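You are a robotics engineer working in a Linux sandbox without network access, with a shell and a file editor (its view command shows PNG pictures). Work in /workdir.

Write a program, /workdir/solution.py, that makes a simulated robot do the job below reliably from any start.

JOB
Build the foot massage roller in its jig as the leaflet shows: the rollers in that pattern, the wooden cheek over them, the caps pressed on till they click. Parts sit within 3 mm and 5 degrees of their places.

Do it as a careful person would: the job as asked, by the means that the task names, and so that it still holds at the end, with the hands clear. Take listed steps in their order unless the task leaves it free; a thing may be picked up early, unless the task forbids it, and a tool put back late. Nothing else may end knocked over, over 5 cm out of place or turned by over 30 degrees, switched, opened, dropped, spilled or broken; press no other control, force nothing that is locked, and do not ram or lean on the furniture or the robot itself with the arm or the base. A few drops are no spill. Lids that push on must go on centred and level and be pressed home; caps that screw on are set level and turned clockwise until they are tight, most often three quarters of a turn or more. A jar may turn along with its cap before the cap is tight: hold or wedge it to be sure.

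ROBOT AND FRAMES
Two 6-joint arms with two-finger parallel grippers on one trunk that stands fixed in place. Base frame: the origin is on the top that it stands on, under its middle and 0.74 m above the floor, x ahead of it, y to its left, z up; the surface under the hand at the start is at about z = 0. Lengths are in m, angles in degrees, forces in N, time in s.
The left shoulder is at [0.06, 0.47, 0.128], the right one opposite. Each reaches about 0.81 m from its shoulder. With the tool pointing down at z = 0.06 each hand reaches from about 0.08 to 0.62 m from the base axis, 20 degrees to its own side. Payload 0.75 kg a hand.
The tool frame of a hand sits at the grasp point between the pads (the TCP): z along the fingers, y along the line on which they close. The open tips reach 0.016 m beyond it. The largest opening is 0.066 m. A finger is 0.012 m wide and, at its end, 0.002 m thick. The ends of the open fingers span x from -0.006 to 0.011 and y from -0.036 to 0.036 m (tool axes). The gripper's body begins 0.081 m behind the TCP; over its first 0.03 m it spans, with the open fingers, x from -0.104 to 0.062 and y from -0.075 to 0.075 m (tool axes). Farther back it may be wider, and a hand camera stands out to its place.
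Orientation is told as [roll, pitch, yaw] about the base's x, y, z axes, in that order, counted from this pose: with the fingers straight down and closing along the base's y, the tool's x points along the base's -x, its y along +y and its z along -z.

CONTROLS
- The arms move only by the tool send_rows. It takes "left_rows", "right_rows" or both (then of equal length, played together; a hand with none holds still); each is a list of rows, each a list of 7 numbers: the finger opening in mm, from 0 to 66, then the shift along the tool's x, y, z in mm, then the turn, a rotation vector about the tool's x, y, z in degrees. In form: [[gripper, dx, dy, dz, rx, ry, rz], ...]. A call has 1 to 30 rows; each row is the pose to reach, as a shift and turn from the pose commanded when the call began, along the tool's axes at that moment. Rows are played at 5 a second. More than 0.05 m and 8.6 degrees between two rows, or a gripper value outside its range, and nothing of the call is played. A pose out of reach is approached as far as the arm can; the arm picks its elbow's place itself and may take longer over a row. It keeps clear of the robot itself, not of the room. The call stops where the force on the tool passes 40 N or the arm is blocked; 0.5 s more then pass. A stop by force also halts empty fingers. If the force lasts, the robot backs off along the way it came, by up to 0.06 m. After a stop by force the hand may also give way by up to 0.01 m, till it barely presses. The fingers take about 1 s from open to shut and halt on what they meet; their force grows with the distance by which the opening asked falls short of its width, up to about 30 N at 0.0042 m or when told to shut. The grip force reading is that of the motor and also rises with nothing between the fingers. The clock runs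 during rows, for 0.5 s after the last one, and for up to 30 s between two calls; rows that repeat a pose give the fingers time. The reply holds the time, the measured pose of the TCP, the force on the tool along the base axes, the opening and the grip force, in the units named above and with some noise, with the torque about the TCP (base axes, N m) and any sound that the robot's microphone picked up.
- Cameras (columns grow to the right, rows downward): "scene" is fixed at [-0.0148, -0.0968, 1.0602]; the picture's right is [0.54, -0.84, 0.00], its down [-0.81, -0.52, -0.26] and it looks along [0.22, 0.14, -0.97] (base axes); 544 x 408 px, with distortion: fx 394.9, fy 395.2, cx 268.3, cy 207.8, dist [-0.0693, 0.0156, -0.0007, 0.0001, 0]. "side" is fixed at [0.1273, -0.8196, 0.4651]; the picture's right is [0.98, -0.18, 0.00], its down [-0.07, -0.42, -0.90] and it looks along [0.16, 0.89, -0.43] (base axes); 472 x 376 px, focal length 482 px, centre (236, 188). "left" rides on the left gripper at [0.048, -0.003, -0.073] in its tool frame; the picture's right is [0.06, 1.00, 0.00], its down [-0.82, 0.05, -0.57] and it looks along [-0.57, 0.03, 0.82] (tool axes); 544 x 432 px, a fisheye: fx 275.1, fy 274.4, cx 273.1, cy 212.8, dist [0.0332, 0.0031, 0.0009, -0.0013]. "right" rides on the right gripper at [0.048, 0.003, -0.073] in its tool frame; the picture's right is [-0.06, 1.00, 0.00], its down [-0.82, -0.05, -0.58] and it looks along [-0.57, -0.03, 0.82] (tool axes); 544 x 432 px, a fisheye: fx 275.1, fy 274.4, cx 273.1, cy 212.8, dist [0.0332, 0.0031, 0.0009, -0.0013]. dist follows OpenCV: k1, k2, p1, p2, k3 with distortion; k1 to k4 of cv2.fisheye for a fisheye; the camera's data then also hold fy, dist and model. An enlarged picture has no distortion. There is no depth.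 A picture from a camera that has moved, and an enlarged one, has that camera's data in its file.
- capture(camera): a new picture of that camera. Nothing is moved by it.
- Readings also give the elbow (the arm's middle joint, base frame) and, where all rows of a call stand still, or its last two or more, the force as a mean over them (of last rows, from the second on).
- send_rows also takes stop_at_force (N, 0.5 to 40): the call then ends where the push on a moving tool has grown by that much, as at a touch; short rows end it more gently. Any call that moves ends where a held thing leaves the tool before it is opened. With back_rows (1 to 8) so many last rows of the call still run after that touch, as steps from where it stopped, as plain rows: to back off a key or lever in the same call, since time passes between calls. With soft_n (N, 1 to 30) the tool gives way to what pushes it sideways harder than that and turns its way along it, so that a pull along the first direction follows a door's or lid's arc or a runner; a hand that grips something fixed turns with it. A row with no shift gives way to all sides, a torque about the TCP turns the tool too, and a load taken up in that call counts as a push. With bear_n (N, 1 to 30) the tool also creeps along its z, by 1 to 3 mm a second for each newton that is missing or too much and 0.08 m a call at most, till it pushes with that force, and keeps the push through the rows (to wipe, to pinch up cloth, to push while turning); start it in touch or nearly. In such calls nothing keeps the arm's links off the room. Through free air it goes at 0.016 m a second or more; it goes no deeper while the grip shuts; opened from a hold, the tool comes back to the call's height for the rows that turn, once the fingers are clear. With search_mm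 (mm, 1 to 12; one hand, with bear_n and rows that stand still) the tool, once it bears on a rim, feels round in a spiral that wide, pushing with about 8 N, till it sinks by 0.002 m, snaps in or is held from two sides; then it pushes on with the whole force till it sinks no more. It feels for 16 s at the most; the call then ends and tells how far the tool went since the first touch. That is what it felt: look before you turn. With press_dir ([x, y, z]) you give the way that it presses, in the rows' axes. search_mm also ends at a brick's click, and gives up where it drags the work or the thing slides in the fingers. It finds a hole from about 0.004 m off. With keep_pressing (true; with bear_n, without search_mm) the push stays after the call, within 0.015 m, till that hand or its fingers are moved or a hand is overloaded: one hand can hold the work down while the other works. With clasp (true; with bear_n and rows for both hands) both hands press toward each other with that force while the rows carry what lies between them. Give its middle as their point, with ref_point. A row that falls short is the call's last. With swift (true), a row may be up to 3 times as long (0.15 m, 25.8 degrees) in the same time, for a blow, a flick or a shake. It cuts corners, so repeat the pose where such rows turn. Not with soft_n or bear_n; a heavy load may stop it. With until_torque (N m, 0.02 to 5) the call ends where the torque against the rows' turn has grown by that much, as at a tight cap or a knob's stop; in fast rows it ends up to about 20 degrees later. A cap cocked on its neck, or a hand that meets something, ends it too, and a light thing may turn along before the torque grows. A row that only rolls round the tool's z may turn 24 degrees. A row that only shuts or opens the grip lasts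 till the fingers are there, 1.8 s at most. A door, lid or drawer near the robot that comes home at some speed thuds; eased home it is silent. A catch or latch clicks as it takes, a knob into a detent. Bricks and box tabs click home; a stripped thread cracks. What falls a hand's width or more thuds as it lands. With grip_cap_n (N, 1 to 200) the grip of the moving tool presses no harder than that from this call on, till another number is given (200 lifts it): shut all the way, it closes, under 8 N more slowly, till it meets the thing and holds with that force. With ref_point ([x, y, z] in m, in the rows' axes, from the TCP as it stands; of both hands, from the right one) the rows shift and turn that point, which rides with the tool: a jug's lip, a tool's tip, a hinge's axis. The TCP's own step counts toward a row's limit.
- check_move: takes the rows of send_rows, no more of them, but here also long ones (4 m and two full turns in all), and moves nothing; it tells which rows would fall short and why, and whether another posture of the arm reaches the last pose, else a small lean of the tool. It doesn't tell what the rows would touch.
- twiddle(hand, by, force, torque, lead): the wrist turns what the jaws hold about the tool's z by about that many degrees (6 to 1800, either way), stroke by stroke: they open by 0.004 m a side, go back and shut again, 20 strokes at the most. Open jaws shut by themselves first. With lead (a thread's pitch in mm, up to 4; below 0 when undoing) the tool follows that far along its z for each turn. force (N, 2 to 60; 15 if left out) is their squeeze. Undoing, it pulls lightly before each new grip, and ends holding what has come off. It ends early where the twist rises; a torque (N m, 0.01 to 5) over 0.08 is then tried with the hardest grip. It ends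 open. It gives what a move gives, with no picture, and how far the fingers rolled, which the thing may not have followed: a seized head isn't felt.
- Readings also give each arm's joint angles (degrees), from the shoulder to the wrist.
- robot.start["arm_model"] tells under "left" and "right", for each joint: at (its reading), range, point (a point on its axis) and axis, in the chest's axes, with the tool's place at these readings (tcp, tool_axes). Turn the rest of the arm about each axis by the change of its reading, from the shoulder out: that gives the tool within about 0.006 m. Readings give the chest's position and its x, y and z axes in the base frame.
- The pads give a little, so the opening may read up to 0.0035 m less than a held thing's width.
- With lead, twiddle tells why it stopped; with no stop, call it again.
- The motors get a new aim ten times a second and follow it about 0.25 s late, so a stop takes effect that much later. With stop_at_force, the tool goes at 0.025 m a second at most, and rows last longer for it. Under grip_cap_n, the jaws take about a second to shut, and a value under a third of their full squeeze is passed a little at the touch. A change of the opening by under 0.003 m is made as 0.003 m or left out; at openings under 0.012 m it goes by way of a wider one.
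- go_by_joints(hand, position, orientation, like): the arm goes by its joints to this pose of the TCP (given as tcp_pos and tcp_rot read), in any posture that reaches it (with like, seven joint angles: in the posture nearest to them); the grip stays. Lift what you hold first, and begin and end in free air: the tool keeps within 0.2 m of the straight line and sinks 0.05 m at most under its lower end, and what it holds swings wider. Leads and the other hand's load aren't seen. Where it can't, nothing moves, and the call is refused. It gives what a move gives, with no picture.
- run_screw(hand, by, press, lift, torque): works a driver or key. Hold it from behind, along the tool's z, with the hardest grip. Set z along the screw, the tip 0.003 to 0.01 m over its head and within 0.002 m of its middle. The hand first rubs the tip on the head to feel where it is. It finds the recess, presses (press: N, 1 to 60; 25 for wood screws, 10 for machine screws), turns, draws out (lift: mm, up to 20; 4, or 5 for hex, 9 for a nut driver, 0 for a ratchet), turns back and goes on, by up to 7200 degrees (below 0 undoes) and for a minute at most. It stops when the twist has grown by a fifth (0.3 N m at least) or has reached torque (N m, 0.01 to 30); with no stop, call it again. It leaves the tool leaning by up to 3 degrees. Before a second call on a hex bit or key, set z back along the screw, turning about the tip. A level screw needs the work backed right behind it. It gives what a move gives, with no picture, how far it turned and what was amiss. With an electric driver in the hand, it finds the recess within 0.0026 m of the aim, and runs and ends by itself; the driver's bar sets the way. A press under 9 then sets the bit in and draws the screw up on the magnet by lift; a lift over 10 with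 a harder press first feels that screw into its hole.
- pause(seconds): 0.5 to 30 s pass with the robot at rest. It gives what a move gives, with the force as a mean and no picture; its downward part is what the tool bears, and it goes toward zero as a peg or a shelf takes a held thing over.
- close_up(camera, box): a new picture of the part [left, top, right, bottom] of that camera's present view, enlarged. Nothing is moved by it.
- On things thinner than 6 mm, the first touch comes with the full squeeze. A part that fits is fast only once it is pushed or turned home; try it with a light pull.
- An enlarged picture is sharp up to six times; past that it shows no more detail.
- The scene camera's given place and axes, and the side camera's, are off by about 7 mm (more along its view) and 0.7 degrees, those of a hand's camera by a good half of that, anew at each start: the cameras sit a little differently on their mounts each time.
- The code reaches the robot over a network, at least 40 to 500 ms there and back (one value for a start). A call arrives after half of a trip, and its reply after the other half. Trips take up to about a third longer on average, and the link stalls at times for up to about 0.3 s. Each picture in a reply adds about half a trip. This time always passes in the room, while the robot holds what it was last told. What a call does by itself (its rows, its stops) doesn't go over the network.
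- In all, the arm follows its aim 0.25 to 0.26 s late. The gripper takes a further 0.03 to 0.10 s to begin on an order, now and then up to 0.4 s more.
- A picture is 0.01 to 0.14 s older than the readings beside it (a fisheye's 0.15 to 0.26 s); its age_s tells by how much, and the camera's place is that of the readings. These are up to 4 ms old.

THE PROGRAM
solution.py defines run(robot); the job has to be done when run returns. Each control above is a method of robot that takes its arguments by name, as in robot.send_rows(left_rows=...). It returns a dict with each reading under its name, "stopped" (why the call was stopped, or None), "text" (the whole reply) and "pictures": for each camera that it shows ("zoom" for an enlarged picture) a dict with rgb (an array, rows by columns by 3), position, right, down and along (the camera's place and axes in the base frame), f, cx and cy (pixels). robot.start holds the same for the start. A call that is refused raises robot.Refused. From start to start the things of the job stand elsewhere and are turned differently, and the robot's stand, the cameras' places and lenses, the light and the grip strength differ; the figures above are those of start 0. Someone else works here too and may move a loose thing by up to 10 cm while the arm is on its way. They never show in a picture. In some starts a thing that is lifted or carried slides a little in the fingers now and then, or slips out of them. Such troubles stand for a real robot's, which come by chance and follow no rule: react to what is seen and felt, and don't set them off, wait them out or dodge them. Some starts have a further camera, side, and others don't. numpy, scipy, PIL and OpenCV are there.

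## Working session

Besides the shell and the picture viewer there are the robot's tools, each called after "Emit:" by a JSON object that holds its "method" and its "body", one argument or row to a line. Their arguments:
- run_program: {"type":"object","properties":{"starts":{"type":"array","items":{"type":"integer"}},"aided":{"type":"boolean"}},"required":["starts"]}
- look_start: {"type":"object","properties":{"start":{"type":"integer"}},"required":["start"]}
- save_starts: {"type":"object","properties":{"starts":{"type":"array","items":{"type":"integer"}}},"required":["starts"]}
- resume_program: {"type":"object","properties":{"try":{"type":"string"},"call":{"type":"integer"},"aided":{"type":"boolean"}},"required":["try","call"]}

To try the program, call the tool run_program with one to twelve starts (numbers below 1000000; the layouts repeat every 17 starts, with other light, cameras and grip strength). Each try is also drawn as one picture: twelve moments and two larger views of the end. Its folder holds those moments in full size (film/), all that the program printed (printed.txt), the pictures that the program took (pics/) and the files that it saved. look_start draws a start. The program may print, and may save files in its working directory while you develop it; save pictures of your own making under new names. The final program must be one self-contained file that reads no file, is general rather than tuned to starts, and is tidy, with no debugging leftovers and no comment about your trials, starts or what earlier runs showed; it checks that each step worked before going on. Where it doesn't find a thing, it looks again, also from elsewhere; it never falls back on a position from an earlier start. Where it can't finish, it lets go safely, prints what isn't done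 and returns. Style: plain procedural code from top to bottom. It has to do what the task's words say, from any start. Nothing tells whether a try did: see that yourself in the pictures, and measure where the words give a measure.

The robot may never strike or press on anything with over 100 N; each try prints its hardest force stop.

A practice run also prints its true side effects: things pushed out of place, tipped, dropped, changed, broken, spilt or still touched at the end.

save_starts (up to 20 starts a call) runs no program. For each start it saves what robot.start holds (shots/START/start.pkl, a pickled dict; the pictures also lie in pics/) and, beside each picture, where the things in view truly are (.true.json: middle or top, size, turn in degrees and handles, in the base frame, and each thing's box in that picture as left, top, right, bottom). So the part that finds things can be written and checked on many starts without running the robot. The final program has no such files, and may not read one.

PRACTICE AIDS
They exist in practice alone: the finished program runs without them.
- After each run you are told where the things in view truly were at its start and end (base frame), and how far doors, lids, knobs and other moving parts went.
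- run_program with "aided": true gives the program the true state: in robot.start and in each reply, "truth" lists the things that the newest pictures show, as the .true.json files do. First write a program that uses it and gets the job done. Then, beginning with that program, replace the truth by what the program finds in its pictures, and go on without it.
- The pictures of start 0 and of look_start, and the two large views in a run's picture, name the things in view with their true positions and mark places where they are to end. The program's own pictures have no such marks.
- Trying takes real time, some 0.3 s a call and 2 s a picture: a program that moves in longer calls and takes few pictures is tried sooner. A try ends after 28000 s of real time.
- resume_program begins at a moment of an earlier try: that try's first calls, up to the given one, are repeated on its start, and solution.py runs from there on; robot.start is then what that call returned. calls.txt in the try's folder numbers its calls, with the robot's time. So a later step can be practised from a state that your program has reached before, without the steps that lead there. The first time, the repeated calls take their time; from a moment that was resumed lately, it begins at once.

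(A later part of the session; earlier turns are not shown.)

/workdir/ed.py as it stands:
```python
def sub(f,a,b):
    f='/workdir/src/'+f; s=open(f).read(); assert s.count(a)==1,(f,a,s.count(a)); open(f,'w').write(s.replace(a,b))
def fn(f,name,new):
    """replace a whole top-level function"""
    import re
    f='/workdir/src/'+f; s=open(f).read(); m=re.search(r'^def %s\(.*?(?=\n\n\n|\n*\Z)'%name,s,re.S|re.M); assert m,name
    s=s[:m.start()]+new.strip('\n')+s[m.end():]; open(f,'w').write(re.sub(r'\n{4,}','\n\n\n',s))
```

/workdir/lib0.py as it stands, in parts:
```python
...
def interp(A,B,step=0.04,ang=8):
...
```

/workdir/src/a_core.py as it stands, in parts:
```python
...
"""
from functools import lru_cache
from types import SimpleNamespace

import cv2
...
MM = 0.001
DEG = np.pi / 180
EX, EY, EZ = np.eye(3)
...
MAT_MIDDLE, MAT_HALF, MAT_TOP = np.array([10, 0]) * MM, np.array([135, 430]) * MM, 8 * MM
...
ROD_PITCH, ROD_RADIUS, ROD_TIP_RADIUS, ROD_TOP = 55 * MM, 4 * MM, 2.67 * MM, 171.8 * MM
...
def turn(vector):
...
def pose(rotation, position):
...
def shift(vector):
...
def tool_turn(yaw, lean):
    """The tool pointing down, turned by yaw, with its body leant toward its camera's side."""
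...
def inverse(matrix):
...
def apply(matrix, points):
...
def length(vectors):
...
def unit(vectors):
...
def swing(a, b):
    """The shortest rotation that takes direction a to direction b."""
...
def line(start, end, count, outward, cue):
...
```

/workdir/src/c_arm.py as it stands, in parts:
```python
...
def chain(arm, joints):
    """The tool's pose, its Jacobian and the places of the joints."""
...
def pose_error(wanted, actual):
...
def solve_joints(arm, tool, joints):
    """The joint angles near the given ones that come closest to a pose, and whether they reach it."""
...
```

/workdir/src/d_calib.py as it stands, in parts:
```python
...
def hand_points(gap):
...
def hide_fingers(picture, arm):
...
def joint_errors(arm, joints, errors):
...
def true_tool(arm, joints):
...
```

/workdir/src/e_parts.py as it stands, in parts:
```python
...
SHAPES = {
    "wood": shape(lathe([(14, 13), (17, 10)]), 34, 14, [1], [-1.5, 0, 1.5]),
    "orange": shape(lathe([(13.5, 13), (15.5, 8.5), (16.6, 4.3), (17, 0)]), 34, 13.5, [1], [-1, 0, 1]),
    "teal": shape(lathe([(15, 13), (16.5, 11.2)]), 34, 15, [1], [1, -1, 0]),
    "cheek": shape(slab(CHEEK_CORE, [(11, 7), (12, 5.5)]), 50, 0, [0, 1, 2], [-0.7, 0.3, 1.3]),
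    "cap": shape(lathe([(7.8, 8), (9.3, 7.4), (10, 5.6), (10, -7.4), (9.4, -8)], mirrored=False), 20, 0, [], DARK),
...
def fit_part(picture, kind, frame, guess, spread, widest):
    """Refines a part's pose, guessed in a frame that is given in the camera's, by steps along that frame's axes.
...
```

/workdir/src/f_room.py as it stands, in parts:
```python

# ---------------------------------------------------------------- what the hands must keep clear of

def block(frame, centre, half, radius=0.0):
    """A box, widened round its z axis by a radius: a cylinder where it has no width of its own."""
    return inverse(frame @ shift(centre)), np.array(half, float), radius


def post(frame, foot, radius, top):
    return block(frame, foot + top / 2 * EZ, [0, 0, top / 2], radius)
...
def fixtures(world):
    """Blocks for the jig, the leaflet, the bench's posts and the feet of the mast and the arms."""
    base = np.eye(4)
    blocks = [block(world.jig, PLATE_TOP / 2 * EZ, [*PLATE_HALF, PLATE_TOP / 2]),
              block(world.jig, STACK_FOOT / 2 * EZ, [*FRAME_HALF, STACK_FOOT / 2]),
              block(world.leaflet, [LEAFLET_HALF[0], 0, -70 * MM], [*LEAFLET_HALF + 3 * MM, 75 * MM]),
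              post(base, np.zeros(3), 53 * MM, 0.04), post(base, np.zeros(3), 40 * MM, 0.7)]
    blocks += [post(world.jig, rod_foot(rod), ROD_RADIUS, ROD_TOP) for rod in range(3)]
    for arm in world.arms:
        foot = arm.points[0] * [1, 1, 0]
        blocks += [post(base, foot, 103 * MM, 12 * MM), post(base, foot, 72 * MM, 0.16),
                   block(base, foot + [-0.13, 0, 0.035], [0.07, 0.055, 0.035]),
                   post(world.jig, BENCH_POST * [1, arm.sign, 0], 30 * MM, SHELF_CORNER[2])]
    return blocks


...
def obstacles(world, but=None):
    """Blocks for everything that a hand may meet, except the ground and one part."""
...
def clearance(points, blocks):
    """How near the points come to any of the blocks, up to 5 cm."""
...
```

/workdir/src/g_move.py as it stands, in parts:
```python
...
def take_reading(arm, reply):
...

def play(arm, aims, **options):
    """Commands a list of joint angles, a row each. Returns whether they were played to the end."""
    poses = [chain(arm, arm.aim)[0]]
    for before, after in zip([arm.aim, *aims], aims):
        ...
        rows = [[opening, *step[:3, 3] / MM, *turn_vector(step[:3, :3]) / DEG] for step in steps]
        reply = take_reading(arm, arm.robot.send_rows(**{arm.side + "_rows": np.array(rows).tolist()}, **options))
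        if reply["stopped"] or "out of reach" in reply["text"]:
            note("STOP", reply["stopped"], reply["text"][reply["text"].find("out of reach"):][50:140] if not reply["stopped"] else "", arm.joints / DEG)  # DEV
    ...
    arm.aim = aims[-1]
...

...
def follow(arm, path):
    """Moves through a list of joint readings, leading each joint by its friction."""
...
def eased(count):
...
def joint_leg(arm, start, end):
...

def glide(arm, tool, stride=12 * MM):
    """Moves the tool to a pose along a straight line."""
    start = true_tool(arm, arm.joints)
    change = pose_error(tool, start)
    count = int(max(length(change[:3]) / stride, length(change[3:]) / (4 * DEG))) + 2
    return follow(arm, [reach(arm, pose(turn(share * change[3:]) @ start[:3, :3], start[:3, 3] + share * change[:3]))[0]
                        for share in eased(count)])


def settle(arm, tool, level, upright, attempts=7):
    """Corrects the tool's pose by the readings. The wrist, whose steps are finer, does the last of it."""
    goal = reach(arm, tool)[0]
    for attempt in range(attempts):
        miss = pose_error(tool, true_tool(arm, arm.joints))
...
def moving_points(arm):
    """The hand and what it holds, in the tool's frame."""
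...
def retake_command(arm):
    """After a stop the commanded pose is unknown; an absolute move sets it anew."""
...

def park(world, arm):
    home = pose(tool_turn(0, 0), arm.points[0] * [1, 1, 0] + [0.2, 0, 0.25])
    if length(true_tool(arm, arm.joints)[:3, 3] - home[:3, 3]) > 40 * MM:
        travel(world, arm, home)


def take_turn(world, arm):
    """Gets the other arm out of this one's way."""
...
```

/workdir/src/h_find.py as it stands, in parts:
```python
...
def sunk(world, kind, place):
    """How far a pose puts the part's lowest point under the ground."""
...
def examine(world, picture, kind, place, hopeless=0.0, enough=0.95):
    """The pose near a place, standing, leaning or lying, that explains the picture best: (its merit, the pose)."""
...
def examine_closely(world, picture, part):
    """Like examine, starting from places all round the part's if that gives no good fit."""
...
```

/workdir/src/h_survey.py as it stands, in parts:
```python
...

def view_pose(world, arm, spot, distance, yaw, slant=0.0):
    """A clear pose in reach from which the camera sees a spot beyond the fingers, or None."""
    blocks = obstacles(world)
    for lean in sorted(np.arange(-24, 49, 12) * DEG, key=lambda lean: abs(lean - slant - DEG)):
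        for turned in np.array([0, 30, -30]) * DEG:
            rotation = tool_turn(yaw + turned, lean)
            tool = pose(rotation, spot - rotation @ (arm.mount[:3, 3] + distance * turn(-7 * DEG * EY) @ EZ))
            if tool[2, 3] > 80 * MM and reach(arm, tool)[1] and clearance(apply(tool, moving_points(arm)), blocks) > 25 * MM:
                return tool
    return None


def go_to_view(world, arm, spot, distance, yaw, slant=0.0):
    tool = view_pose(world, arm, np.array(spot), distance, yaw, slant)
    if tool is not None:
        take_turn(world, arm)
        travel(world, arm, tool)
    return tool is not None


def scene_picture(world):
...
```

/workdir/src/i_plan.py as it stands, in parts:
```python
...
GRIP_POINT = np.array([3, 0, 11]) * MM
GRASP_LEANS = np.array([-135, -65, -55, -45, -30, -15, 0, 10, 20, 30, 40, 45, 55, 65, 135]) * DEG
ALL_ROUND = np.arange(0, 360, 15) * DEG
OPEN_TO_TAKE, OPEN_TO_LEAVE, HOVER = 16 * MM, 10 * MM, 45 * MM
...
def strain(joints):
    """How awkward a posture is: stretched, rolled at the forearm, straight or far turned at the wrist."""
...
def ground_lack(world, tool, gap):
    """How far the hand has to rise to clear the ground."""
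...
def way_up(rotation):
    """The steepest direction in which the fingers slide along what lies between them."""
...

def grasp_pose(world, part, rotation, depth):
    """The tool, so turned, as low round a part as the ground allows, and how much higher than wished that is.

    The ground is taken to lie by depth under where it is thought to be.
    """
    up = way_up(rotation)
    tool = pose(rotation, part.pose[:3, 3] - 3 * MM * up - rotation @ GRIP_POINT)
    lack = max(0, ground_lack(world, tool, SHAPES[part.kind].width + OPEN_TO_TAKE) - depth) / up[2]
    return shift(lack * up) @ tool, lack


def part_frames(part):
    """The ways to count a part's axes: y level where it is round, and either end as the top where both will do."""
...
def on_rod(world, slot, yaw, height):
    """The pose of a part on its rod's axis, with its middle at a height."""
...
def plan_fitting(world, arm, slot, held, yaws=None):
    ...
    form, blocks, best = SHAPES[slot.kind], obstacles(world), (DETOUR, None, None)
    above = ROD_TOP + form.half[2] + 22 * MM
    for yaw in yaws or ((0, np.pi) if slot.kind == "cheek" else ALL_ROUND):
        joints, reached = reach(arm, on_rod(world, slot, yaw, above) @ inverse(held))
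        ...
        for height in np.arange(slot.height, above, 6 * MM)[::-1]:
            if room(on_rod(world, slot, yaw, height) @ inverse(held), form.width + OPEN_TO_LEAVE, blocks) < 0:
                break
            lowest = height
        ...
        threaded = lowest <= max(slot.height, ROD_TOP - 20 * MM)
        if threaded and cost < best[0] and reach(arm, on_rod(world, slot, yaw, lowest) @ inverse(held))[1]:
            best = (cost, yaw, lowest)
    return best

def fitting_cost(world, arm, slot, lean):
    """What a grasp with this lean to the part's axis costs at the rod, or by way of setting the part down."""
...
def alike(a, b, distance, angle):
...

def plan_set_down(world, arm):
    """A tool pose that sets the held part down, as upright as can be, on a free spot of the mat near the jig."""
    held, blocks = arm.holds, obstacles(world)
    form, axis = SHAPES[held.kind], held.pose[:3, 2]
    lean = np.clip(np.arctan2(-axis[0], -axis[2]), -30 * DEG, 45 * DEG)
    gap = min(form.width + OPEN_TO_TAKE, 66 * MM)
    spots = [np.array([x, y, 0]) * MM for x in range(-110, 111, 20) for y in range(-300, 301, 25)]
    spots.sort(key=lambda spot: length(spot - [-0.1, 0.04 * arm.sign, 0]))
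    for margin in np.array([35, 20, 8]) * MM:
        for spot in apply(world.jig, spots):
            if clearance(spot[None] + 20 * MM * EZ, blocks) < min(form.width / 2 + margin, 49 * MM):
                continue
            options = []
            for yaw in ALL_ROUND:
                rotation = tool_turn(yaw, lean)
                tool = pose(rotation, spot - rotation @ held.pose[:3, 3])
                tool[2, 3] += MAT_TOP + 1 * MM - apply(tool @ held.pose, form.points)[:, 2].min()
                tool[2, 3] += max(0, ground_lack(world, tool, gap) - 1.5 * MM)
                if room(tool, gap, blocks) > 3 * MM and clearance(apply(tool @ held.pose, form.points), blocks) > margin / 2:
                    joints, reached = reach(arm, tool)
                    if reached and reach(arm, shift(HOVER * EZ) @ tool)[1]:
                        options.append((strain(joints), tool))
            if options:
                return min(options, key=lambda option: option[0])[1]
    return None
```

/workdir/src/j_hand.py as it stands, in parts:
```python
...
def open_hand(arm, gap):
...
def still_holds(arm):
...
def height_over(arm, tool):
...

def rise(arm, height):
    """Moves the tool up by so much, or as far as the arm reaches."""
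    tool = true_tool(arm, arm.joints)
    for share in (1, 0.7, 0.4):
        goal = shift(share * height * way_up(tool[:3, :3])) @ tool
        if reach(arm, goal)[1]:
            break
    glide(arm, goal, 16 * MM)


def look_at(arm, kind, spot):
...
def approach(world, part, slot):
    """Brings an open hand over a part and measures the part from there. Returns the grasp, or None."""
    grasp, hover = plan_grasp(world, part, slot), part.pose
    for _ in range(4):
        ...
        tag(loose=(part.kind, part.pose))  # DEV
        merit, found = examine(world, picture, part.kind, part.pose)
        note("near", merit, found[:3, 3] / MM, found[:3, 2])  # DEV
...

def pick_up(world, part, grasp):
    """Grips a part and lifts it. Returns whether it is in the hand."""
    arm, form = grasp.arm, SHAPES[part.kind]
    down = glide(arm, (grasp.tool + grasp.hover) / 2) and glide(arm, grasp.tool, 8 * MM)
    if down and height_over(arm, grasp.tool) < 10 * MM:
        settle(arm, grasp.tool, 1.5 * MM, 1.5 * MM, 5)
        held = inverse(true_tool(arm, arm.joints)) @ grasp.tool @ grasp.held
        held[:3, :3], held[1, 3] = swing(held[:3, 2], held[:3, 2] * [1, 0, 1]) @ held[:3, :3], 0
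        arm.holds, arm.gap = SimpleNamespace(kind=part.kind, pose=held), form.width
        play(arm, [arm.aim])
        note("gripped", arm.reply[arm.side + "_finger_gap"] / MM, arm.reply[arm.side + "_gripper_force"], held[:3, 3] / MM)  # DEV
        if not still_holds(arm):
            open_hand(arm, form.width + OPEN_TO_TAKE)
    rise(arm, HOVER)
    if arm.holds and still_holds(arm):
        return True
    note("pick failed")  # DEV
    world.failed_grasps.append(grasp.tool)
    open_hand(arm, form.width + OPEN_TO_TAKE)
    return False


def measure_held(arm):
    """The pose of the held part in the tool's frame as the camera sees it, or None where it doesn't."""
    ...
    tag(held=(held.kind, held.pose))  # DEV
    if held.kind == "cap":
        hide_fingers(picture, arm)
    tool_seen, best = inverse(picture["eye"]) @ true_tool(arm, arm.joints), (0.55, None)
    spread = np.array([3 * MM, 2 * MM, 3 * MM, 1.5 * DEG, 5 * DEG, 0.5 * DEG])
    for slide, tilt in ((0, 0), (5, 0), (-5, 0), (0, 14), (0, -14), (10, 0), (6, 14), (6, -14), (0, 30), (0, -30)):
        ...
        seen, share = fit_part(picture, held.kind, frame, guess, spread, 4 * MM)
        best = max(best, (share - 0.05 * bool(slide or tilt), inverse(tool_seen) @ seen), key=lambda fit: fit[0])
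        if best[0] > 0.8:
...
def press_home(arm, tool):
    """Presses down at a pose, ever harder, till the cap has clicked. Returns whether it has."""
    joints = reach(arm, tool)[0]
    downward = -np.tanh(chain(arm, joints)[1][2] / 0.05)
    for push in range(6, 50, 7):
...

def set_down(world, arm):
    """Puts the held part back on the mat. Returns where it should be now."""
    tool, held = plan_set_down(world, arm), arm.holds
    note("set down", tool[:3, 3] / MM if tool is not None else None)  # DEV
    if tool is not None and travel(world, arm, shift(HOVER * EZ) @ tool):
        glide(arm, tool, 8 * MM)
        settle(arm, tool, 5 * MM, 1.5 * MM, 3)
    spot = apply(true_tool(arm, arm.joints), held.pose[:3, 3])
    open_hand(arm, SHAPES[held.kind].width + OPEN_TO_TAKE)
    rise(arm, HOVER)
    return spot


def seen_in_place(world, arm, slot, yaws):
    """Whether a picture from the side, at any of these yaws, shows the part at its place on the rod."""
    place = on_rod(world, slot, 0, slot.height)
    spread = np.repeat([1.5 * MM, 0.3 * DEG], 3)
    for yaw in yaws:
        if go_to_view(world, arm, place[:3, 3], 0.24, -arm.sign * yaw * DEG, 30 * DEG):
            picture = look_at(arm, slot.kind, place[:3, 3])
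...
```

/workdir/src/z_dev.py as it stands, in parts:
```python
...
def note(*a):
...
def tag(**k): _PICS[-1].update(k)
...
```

```bash
cd /workdir; python3 - <<'E'
from ed import *
# ---- room
s=open('src/f_room.py').read()
s+='''

def arm_room(arm, joints, gap, blocks):
    """The space that is left round the forearm, and between the hand and the zones that its own arm keeps free."""
    tool, _, (foot, shoulder, elbow, _, wrist, _) = chain(arm, joints)
    hand, upper_arm = apply(tool, hand_points(gap)), unit(elbow - shoulder)
    from_foot = np.maximum(length((hand - foot)[:, :2]) - np.interp(hand[:, 2], *FOOT_ZONE), hand[:, 2] - FOOT_ZONE_TOP)
    along = np.clip((hand - shoulder) @ upper_arm, 0, length(elbow - shoulder))
    from_upper_arm = length(hand - shoulder - along[:, None] * upper_arm) - UPPER_ARM_ZONE
    return min(from_foot.min(), from_upper_arm.min(), clearance(np.linspace(elbow, wrist, 16), blocks) - FOREARM_RADIUS)
'''
s=s.replace('''must keep clear of

''','''must keep clear of

# The robot keeps a hand out of a zone round its arm's foot (heights and radii) and round the upper arm.
FOOT_ZONE, FOOT_ZONE_TOP, UPPER_ARM_ZONE = np.array([[20, 60], [105, 113]]) * MM, 86 * MM, 52 * MM
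FOREARM_RADIUS = 28 * MM


''')
open('src/f_room.py','w').write(s)

# ---- moving
fn('g_move.py','reach','''
def reach(arm, tool, near=None):
    """The joint readings at which the tool truly has this pose, and whether the arm gets there with ease."""
    if near is None:
        offset = tool[:3, 3] - 0.2 * tool[:3, 2] - arm.points[0]
        bearing = np.arctan2(offset[1], offset[0])
        twist = (np.arctan2(-tool[0, 1], tool[1, 1]) - bearing + np.pi) % (2 * np.pi) - np.pi
        near = np.array([bearing * arm.axes[0, 2], 0, 90 * DEG, 0, 85 * DEG, twist * np.sign(arm.axes[5, 2])])
    joints, reached = solve_joints(arm, tool, near)
    joints = joints - joint_errors(arm, joints, arm.errors)
    inside = (abs(joints - arm.limits.mean(1)) < np.ptp(arm.limits, axis=1) / 2 - 4 * DEG).all()
    elbow, roll, wrist = joints[2:5] / DEG
    return joints, reached and inside and elbow > 30 and abs(roll) < 65 and wrist > 20
''')
fn('g_move.py','glide','''
def glide(arm, tool, stride=12 * MM):
    """Moves the tool to a pose along a straight line."""
    start, path = true_tool(arm, arm.joints), [arm.joints]
    change = pose_error(tool, start)
    for share in eased(int(max(length(change[:3]) / stride, length(change[3:]) / (4 * DEG))) + 2):
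        between = pose(turn(share * change[3:]) @ start[:3, :3], start[:3, 3] + share * change[:3])
        path.append(reach(arm, between, path[-1])[0])
    return follow(arm, path[1:])
''')
sub('g_move.py','    goal = reach(arm, tool)[0]\n    for attempt','    goal = reach(arm, tool, arm.joints)[0]\n    for attempt')
fn('g_move.py','travel','''
def lifted(arm, joints, height):
    """Postures that take the tool up to a height: straight up as far as the arm reaches, then from the shoulder."""
    tool, postures = true_tool(arm, joints), [joints]
    for up in np.arange(height - tool[2, 3], 5 * MM, -30 * MM):
        raised, reached = reach(arm, shift(up * EZ) @ tool, joints)
        if reached:
            postures.append(raised)
            break
    place = true_tool(arm, postures[-1])[:3, 3]
    if place[2] < height - 5 * MM:
        tip_back = (height - place[2]) / max(length((place - arm.points[1])[:2]), 0.25)
        postures.append(postures[-1] - [0, tip_back, 0, 0, 0, 0])
    return postures


def travel(world, arm, tool):
    """Takes the tool to a pose: up, across at the lowest height that is clear, and down. Returns whether it did."""
    blocks, points, routes = obstacles(world), moving_points(arm), []

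    def space(joints):
        place = true_tool(arm, joints)
        return place[:3, 3], min(clearance(apply(place, points), blocks), arm_room(arm, joints, arm.gap, blocks))

    goal = reach(arm, tool)[0]
    ends = [space(arm.joints), space(goal)]
    for height in (0.1, 0.16, 0.21, 0.25, 0.3, 0.35):
        corners = lifted(arm, arm.joints, height) + lifted(arm, goal, height)[::-1]
        path = [joints for a, b in zip(corners, corners[1:]) for joints in joint_leg(arm, a, b)]
        lack, touches = 0, False
        for place, free in map(space, path):
            wanted = min(at_end - 2 * MM + 0.2 * length(place - end) for end, at_end in ends)
            lack += max(0, min(wanted, 20 * MM) - free)
            touches |= free < min(wanted - 6 * MM, 4 * MM)
        if not touches:
            routes.append((lack + 0.02 * height, path))
        if lack == 0:
            break
    note("no route", arm.joints / DEG, goal / DEG) if not routes else None  # DEV
    arrived = bool(routes) and follow(arm, min(routes, key=lambda route: route[0])[1])
    if arm.adrift and arrived:
        retake_command(arm)
    return arrived
''')
sub('g_move.py','''        reply = take_reading(arm, arm.robot.send_rows(**{arm.side + "_rows": np.array(rows).tolist()}, **options))
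''','''        reply = take_reading(arm, arm.robot.send_rows(**{arm.side + "_rows": np.array(rows).tolist()}))
''')
sub('g_move.py','def play(arm, aims, **options):','def play(arm, aims):')
fn('g_move.py','park','''
def park(world, arm):
    home = pose(tool_turn(0, 0), arm.points[0] * [1, 1, 0] + [0.2, 0, 0.25])
    for _ in range(3):
        if length(true_tool(arm, arm.joints)[:3, 3] - home[:3, 3]) > 40 * MM:
            travel(world, arm, home)
''')

# ---- survey
fn('h_survey.py','view_pose','''
def view_pose(world, arm, spot, distance, yaw, slant=0.0):
    """A clear pose in reach from which the camera sees a spot beyond the fingers, or None."""
    blocks = obstacles(world)
    for lean in sorted(np.arange(-24, 49, 12) * DEG, key=lambda lean: abs(lean - slant - DEG)):
        for turned in np.array([0, 30, -30]) * DEG:
            rotation = tool_turn(yaw + turned, lean)
            tool = pose(rotation, spot - rotation @ (arm.mount[:3, 3] + distance * turn(-7 * DEG * EY) @ EZ))
            if tool[2, 3] > 80 * MM and clearance(apply(tool, moving_points(arm)), blocks) > 25 * MM:
                joints, reached = reach(arm, tool)
                if reached and arm_room(arm, joints, arm.gap, blocks) > 10 * MM:
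                    return tool
    return None
''')
fn('h_survey.py','go_to_view','''
def go_to_view(world, arm, spot, distance, yaw, slant=0.0):
    tool = view_pose(world, arm, np.array(spot), distance, yaw, slant)
    if tool is None:
        return False
    take_turn(world, arm)
    return travel(world, arm, tool)
''')
sub('h_survey.py','''    for arm in world.arms:
        park(world, arm)
    scene,''','''    for arm in world.arms:
        arm.errors = np.zeros(18)
        park(world, arm)
    scene,''')

# ---- planning
fn('i_plan.py','room','''
def room(tool, gap, blocks, at_tips=1 * MM):
    """The space round the hand beyond what it needs: little at the fingertips, more at the body."""
    points = hand_points(gap)
    tips = points[:, 2] > -5 * MM
    return min(clearance(apply(tool, points[tips]), blocks) - at_tips,
               clearance(apply(tool, points[~tips]), blocks) - 7 * MM)
''')
fn('i_plan.py','grasp_pose','''
def grasp_pose(world, part, rotation, depth):
    """The tool, so turned, as low round a part as the ground allows, and how much higher than wished that is.

    The ground is taken to lie by depth under where it is thought to be.
    """
    up = way_up(rotation)
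    tool = pose(rotation, part.pose[:3, 3] - 3 * MM * up - rotation @ GRIP_POINT)
    lack = max(0, ground_lack(world, tool, SHAPES[part.kind].width + OPEN_TO_TAKE) - depth) / up[2]
    return shift(lack * up) @ tool, lack
''')
sub('i_plan.py','''            if room(on_rod(world, slot, yaw, height) @ inverse(held), form.width + OPEN_TO_LEAVE, blocks) < 0:
''','''            if room(on_rod(world, slot, yaw, height) @ inverse(held), form.width + OPEN_TO_LEAVE, blocks, at_tips) < 0:
''')
sub('i_plan.py','''    above = ROD_TOP + form.half[2] + 22 * MM
''','''    above, at_tips = ROD_TOP + form.half[2] + 22 * MM, (-2 if slot.kind == "cap" else 1) * MM
''')
sub('i_plan.py','''        if threaded and cost < best[0] and reach(arm, on_rod(world, slot, yaw, lowest) @ inverse(held))[1]:
            best = (cost, yaw, lowest)
''','''        if threaded and cost < best[0]:
            joints, reached = reach(arm, on_rod(world, slot, yaw, lowest) @ inverse(held), joints)
            if reached and arm_room(arm, joints, form.width, blocks) > 5 * MM:
                best = (cost, yaw, lowest)
''')
fn('i_plan.py','plan_grasp','''
def grasp_options(world, part, slot, present):
    """The grasps that the ground allows, cheapest first: (cost, arm, the part's axes, the tool's pose).

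    A cap is best taken with a lean, since the camera then sees it from the side.
    """
    depth = np.clip(sunk(world, part.kind, part.pose), -1.5 * MM, 1.5 * MM) - 1 * MM * (part.kind == "cap")
    options = []
    for frame in part_frames(part):
        for lean in GRASP_LEANS:
            for yaw in (90 * DEG, -90 * DEG) if part.kind == "cheek" else ALL_ROUND:
                rotation = frame @ tool_turn(yaw, lean)
                if -rotation[2, 2] < np.cos(52 * DEG) or abs(rotation[2, 1]) > 0.3:
                    continue
                tool, lack = grasp_pose(world, part, rotation, depth)
                if lack > 8.5 * MM:
                    continue
                cost = 4 * abs(rotation[2, 1]) + (lean / (40 * DEG)) ** 2 + lack / (5 * MM)
                cost += 2 * (part.kind == "cap" and lean < 15 * DEG)
                cost += 5 * sum(alike(tool, failed, 30 * MM, 25 * DEG) for failed in world.failed_grasps)
                cost += 2 * (present is not None and not alike(tool, present, 80 * MM, 10 * DEG))
                options += [(cost + fitting_cost(world, arm, slot, lean), arm, frame, tool) for arm in world.arms
                            if length(tool[:3, 3] - arm.points[1]) < 0.72]
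    return sorted(options, key=lambda option: option[0])


def plan_grasp(world, part, slot, present=None):
    """The best grasp of a part, or None. One that is like the tool's present pose is preferred."""
    blocks, gap, best = obstacles(world, part), SHAPES[part.kind].width + OPEN_TO_TAKE, None
    for cost, arm, frame, tool in grasp_options(world, part, slot, present):
        if best and cost > best.cost:
            break
        near_foot = length((tool[:3, 3] - arm.points[0])[:2]) < 0.16
        hover = shift(HOVER * (-tool[:3, 2] if near_foot else way_up(tool[:3, :3]))) @ tool
        free = min(room(tool, gap, blocks), room((tool + hover) / 2, gap, blocks), room(hover, gap, blocks))
        if free < 1 * MM:
            continue
        joints, reached = reach(arm, tool)
        cost += strain(joints) / 2 + max(0, 12 * MM - free) / (3 * MM)
        if not reached or (best and cost > best.cost):
            continue
        above, reached = reach(arm, hover, joints)
        free = min(arm_room(arm, joints, gap, blocks), arm_room(arm, above, gap, blocks) - 6 * MM)
        cost += max(0, 10 * MM - free) / (1.5 * MM)
        if reached and free > -4 * MM and (not best or cost < best.cost):
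            best = SimpleNamespace(cost=cost, arm=arm, tool=tool, hover=hover,
                                   held=inverse(tool) @ pose(frame, part.pose[:3, 3]))
    return best
''')
fn('i_plan.py','plan_set_down','''
def plan_set_down(world, arm):
    """Yields tool poses, the best first, that set the held part down on the mat, as upright as can be."""
    held, blocks, options = arm.holds, obstacles(world), []
    form, axis = SHAPES[held.kind], held.pose[:3, 2]
    lean = np.clip(np.arctan2(-axis[0], -axis[2]), -30 * DEG, 45 * DEG)
    gap = form.width + OPEN_TO_TAKE
    for spot in apply(world.jig, [[x * MM, y * MM, 0] for x in range(-90, 111, 40) for y in range(-320, 321, 40)]):
        free = clearance(spot[None] + 20 * MM * EZ, blocks) - form.width / 2
        distance = length((spot - arm.points[0])[:2])
        if free > 8 * MM and 0.25 < distance < 0.56:
            for yaw in ALL_ROUND[::2]:
                rotation = tool_turn(yaw, lean)
                tool = pose(rotation, spot - rotation @ held.pose[:3, 3])
                tool[2, 3] += MAT_TOP + 1 * MM - apply(tool @ held.pose, form.points)[:, 2].min()
                tool[2, 3] += max(0, ground_lack(world, tool, gap) - 1.5 * MM)
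                joints, reached = reach(arm, tool)
                if reached:
                    cost = strain(joints) + max(0, 35 * MM - free) / (8 * MM) + length(spot - world.jig[:3, 3]) / 0.3
                    options.append((cost, tool, joints))
    for _, tool, joints in sorted(options, key=lambda option: option[0]):
        round_part = clearance(apply(tool @ held.pose, form.points), blocks)
        if min(room(tool, gap, blocks), arm_room(arm, joints, gap, blocks), round_part) > 6 * MM:
            if reach(arm, shift(HOVER * EZ) @ tool, joints)[1]:
                yield tool
''')

# ---- handling
fn('j_hand.py','rise','''
def rise(arm, height):
    """Moves the tool up by so much, or as far as the arm reaches."""
    tool = true_tool(arm, arm.joints)
    for share in (1, 0.7, 0.4):
        goal = shift(share * height * way_up(tool[:3, :3])) @ tool
        if reach(arm, goal, arm.joints)[1]:
            break
    glide(arm, goal, 16 * MM)
''')
sub('j_hand.py','merit, found = examine(world, picture, part.kind, part.pose)','merit, found = examine_closely(world, picture, part)')
fn('j_hand.py','pick_up','''
def pick_up(world, part, grasp):
    """Grips a part and lifts it. Returns whether it is in the hand."""
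    arm, form = grasp.arm, SHAPES[part.kind]
    if glide(arm, (grasp.tool + grasp.hover) / 2) and glide(arm, grasp.tool, 8 * MM):
        if height_over(arm, grasp.tool) < 10 * MM:
            settle(arm, grasp.tool, 1.5 * MM, 1.5 * MM, 5)
    held = inverse(true_tool(arm, arm.joints)) @ grasp.tool @ grasp.held
    if length((held - grasp.held)[:3, 3]) < 6.5 * MM:
        held[:3, :3], held[1, 3] = swing(held[:3, 2], held[:3, 2] * [1, 0, 1]) @ held[:3, :3], 0
        arm.holds, arm.gap = SimpleNamespace(kind=part.kind, pose=held), form.width
        play(arm, [arm.aim])
        note("gripped", arm.reply[arm.side + "_finger_gap"] / MM, arm.reply[arm.side + "_gripper_force"], held[:3, 3] / MM)  # DEV
        if not still_holds(arm):
            open_hand(arm, form.width + OPEN_TO_TAKE)
    glide(arm, grasp.hover, 16 * MM)
    if arm.holds and still_holds(arm):
        return True
    note("pick failed", held[:3, 3] / MM)  # DEV
    world.failed_grasps.append(grasp.tool)
    open_hand(arm, form.width + OPEN_TO_TAKE)
    return False
''')
sub('j_hand.py','''    if held.kind == "cap":
        hide_fingers(picture, arm)
''','''    if held.kind == "cap":
        hide_fingers(picture, arm)
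    doubt = 0.2 if held.kind == "cap" else 0.05
''')
sub('j_hand.py','share - 0.05 * bool(slide or tilt)','share - doubt * bool(slide or tilt)')
sub('j_hand.py','''    joints = reach(arm, tool)[0]
    downward''','''    joints = reach(arm, tool, arm.joints)[0]
    downward''')
fn('j_hand.py','set_down','''
def set_down(world, arm):
    """Puts the held part back on the mat. Returns where it should be now."""
    held = arm.holds
    for tool in islice(plan_set_down(world, arm), 5):
        note("set down", tool[:3, 3] / MM, reach(arm, tool)[0] / DEG, (tool @ held.pose)[:3, 2])  # DEV
        if travel(world, arm, shift(HOVER * EZ) @ tool) and glide(arm, tool, 8 * MM):
            settle(arm, tool, 5 * MM, 1.5 * MM, 3)
            break
        if not still_holds(arm):
            break
    spot = apply(true_tool(arm, arm.joints), held.pose[:3, 3])
    open_hand(arm, SHAPES[held.kind].width + OPEN_TO_TAKE)
    rise(arm, HOVER)
    return spot
''')
sub('a_core.py','from functools import lru_cache\n','from functools import lru_cache\nfrom itertools import islice\n')
fn('j_hand.py','seen_in_place','''
def seen_on_rod(world, arm, slot, yaws):
    """How far above its place a picture from the side shows the part on its rod; None if none of these yaws does."""
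    place = on_rod(world, slot, 0, slot.height)
    spread = np.repeat([1.5 * MM, 0.3 * DEG], 3)
    for yaw in yaws:
        if go_to_view(world, arm, place[:3, 3], 0.24, -arm.sign * yaw * DEG, 30 * DEG):
            picture = look_at(arm, slot.kind, place[:3, 3])
            tag(slot=(slot.kind, place))  # DEV
            for proud in np.array([0, 4, 8] if slot.kind == "cap" else [0]) * MM:
                guess = shift(proud * EZ) @ place
                seen, share = fit_part(picture, slot.kind, inverse(picture["eye"]) @ guess, np.eye(4), spread, 3 * MM)
                offset = (picture["eye"] @ seen - guess)[:3, 3]
                note("in place", share, proud / MM, offset / MM)  # DEV
                if share > 0.45 and length(offset) < 3.5 * MM:
                    return proud + offset[2]
    return None
''')
E
grep -n "deliver" -A18 src/k_job.py | head -40; grep -h "in place" runs/010*/log.txt | awk '{print $4}' | sort -n | awk '{a[NR]=$1} END {print NR, a[1],a[2],a[3],a[4],a[5],a[10],a[int(NR/2)]}'
```

```text
30:def deliver(world, arm, slot):
31-    """Takes the held part to its slot. Returns None once it is seen there, else the spot at which to look for it."""
32-    arm.heard_click = False
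33-    threaded = thread(world, arm, slot)
34-    if not threaded and still_holds(arm):
35-        return set_down(world, arm)
36-    spot = true_tool(arm, arm.joints)[:3, 3]
37-    note("let go" if threaded else "LOST", spot / MM)  # DEV
38-    open_hand(arm, SHAPES[slot.kind].width + OPEN_TO_LEAVE)
39-    if length(spot[:2] - on_rod(world, slot, 0, 0)[:2, 3]) > 40 * MM:
40-        return spot
41-    rise(arm, max(ROD_TOP + 40 * MM - spot[2], 10 * MM))
42-    if not seen_in_place(world, arm, slot, (40, 10, 70) if threaded else (40,)):
43-        return spot
44-    if slot.kind == "cap" and not arm.heard_click and not press_with_fingertips(world, arm, slot):
45-        return spot
46-    return None
47-
48-
--
62:        spot = deliver(world, grasp.arm, slot) if picked else part.pose[:3, 3]
63-        if spot is None:
64-            world.built.append(SimpleNamespace(kind=slot.kind, pose=on_rod(world, slot, 0, slot.height)))
65-            return True
66-        look_round(world, spot, [later.kind for later in slots if later.kind == slot.kind])
67-    return False
68-
69-
70-def run(robot):
71-    world = SimpleNamespace(robot=robot, arms=[make_arm(robot, side) for side in ("left", "right")],
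72-                            jig=flat_pose(0.28, 0, 0), parts=[], built=[], failed_grasps=[])
73-    _STATE["world"] = world  # DEV
74-    world.leaflet = leaflet_pose(world.jig, LEAFLET_PLACE)
75-    slots = list_slots()
76-    if any(calibrate(world) for _ in range(3)):
77-        sweep(world, SWEEP, [slot.kind for slot in slots])
78-        while slots and fill_slot(world, slots):
79-            slots.pop(0)
80-    for arm in world.arms:
154 0.50 0.52 0.59 0.59 0.61 0.62 0.80
```

```bash
cd /workdir && ls && wc -l src/*.py && cat build.py && cat ed.py
```

```text
build.py
caps.pkl
det.pkl
dev.py
ed.py
exp.py
fing.pkl
jf.pkl
jigfit0.py
kin.pkl
leaf.pkl
lib0.py
mont.py
pics
runs
scene.pkl
self.pkl
self2.pkl
shots
solution.py
src
start0
t1.py
t10.py
t11.py
t12.py
t13.py
t14.py
t15.py
t16.py
t17.py
t18.py
t19.py
t2.py
t20.py
t21.py
t22.py
t23.py
t24.py
t25.py
t26.py
t27.py
t28.py
t29.py
t3.py
t30.py
t31.py
t32.py
t33.py
t34.py
t35.py
t36.py
t37.py
t38.py
t39.py
t4.py
t40.py
t41.py
t42.py
t43.py
t44.py
t45.py
t46.py
t47.py
t5.py
t6.py
t7.py
t8.py
t9.py
v
vis0.py
w0.pkl
  230 src/a_core.py
   96 src/b_jig.py
   65 src/c_arm.py
  120 src/d_calib.py
   76 src/e_parts.py
   76 src/f_room.py
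  201 src/g_move.py
  173 src/h_find.py
  108 src/h_survey.py
  171 src/i_plan.py
  213 src/j_hand.py
   83 src/k_job.py
   31 src/z_dev.py
 1643 total
import sys,glob,re
mode=sys.argv[1]
src=''.join(open(f).read() for f in sorted(glob.glob('/workdir/src/*.py')) if mode!='final' or '/z_' not in f)
if mode=='final': src=''.join(l for l in src.splitlines(True) if not l.rstrip().endswith('# DEV'))
elif mode=='dev': src+='\n_job = run\ndef run(robot): _dev_run(_job, robot)\n'
else: src+=open(mode).read()+'\ndef run(robot): _dev_run(experiment, robot)\n'
compile(src,'solution.py','exec'); open('/workdir/solution.py','w').write(src); print(len(src.splitlines()),'lines')
def sub(f,a,b):
    f='/workdir/src/'+f; s=open(f).read(); assert s.count(a)==1,(f,a,s.count(a)); open(f,'w').write(s.replace(a,b))
def fn(f,name,new):
    """replace a whole top-level function"""
    import re
    f='/workdir/src/'+f; s=open(f).read(); m=re.search(r'^def %s\(.*?(?=\n\n\n|\n*\Z)'%name,s,re.S|re.M); assert m,name
    s=s[:m.start()]+new.strip('\n')+s[m.end():]; open(f,'w').write(re.sub(r'\n{4,}','\n\n\n',s))
```

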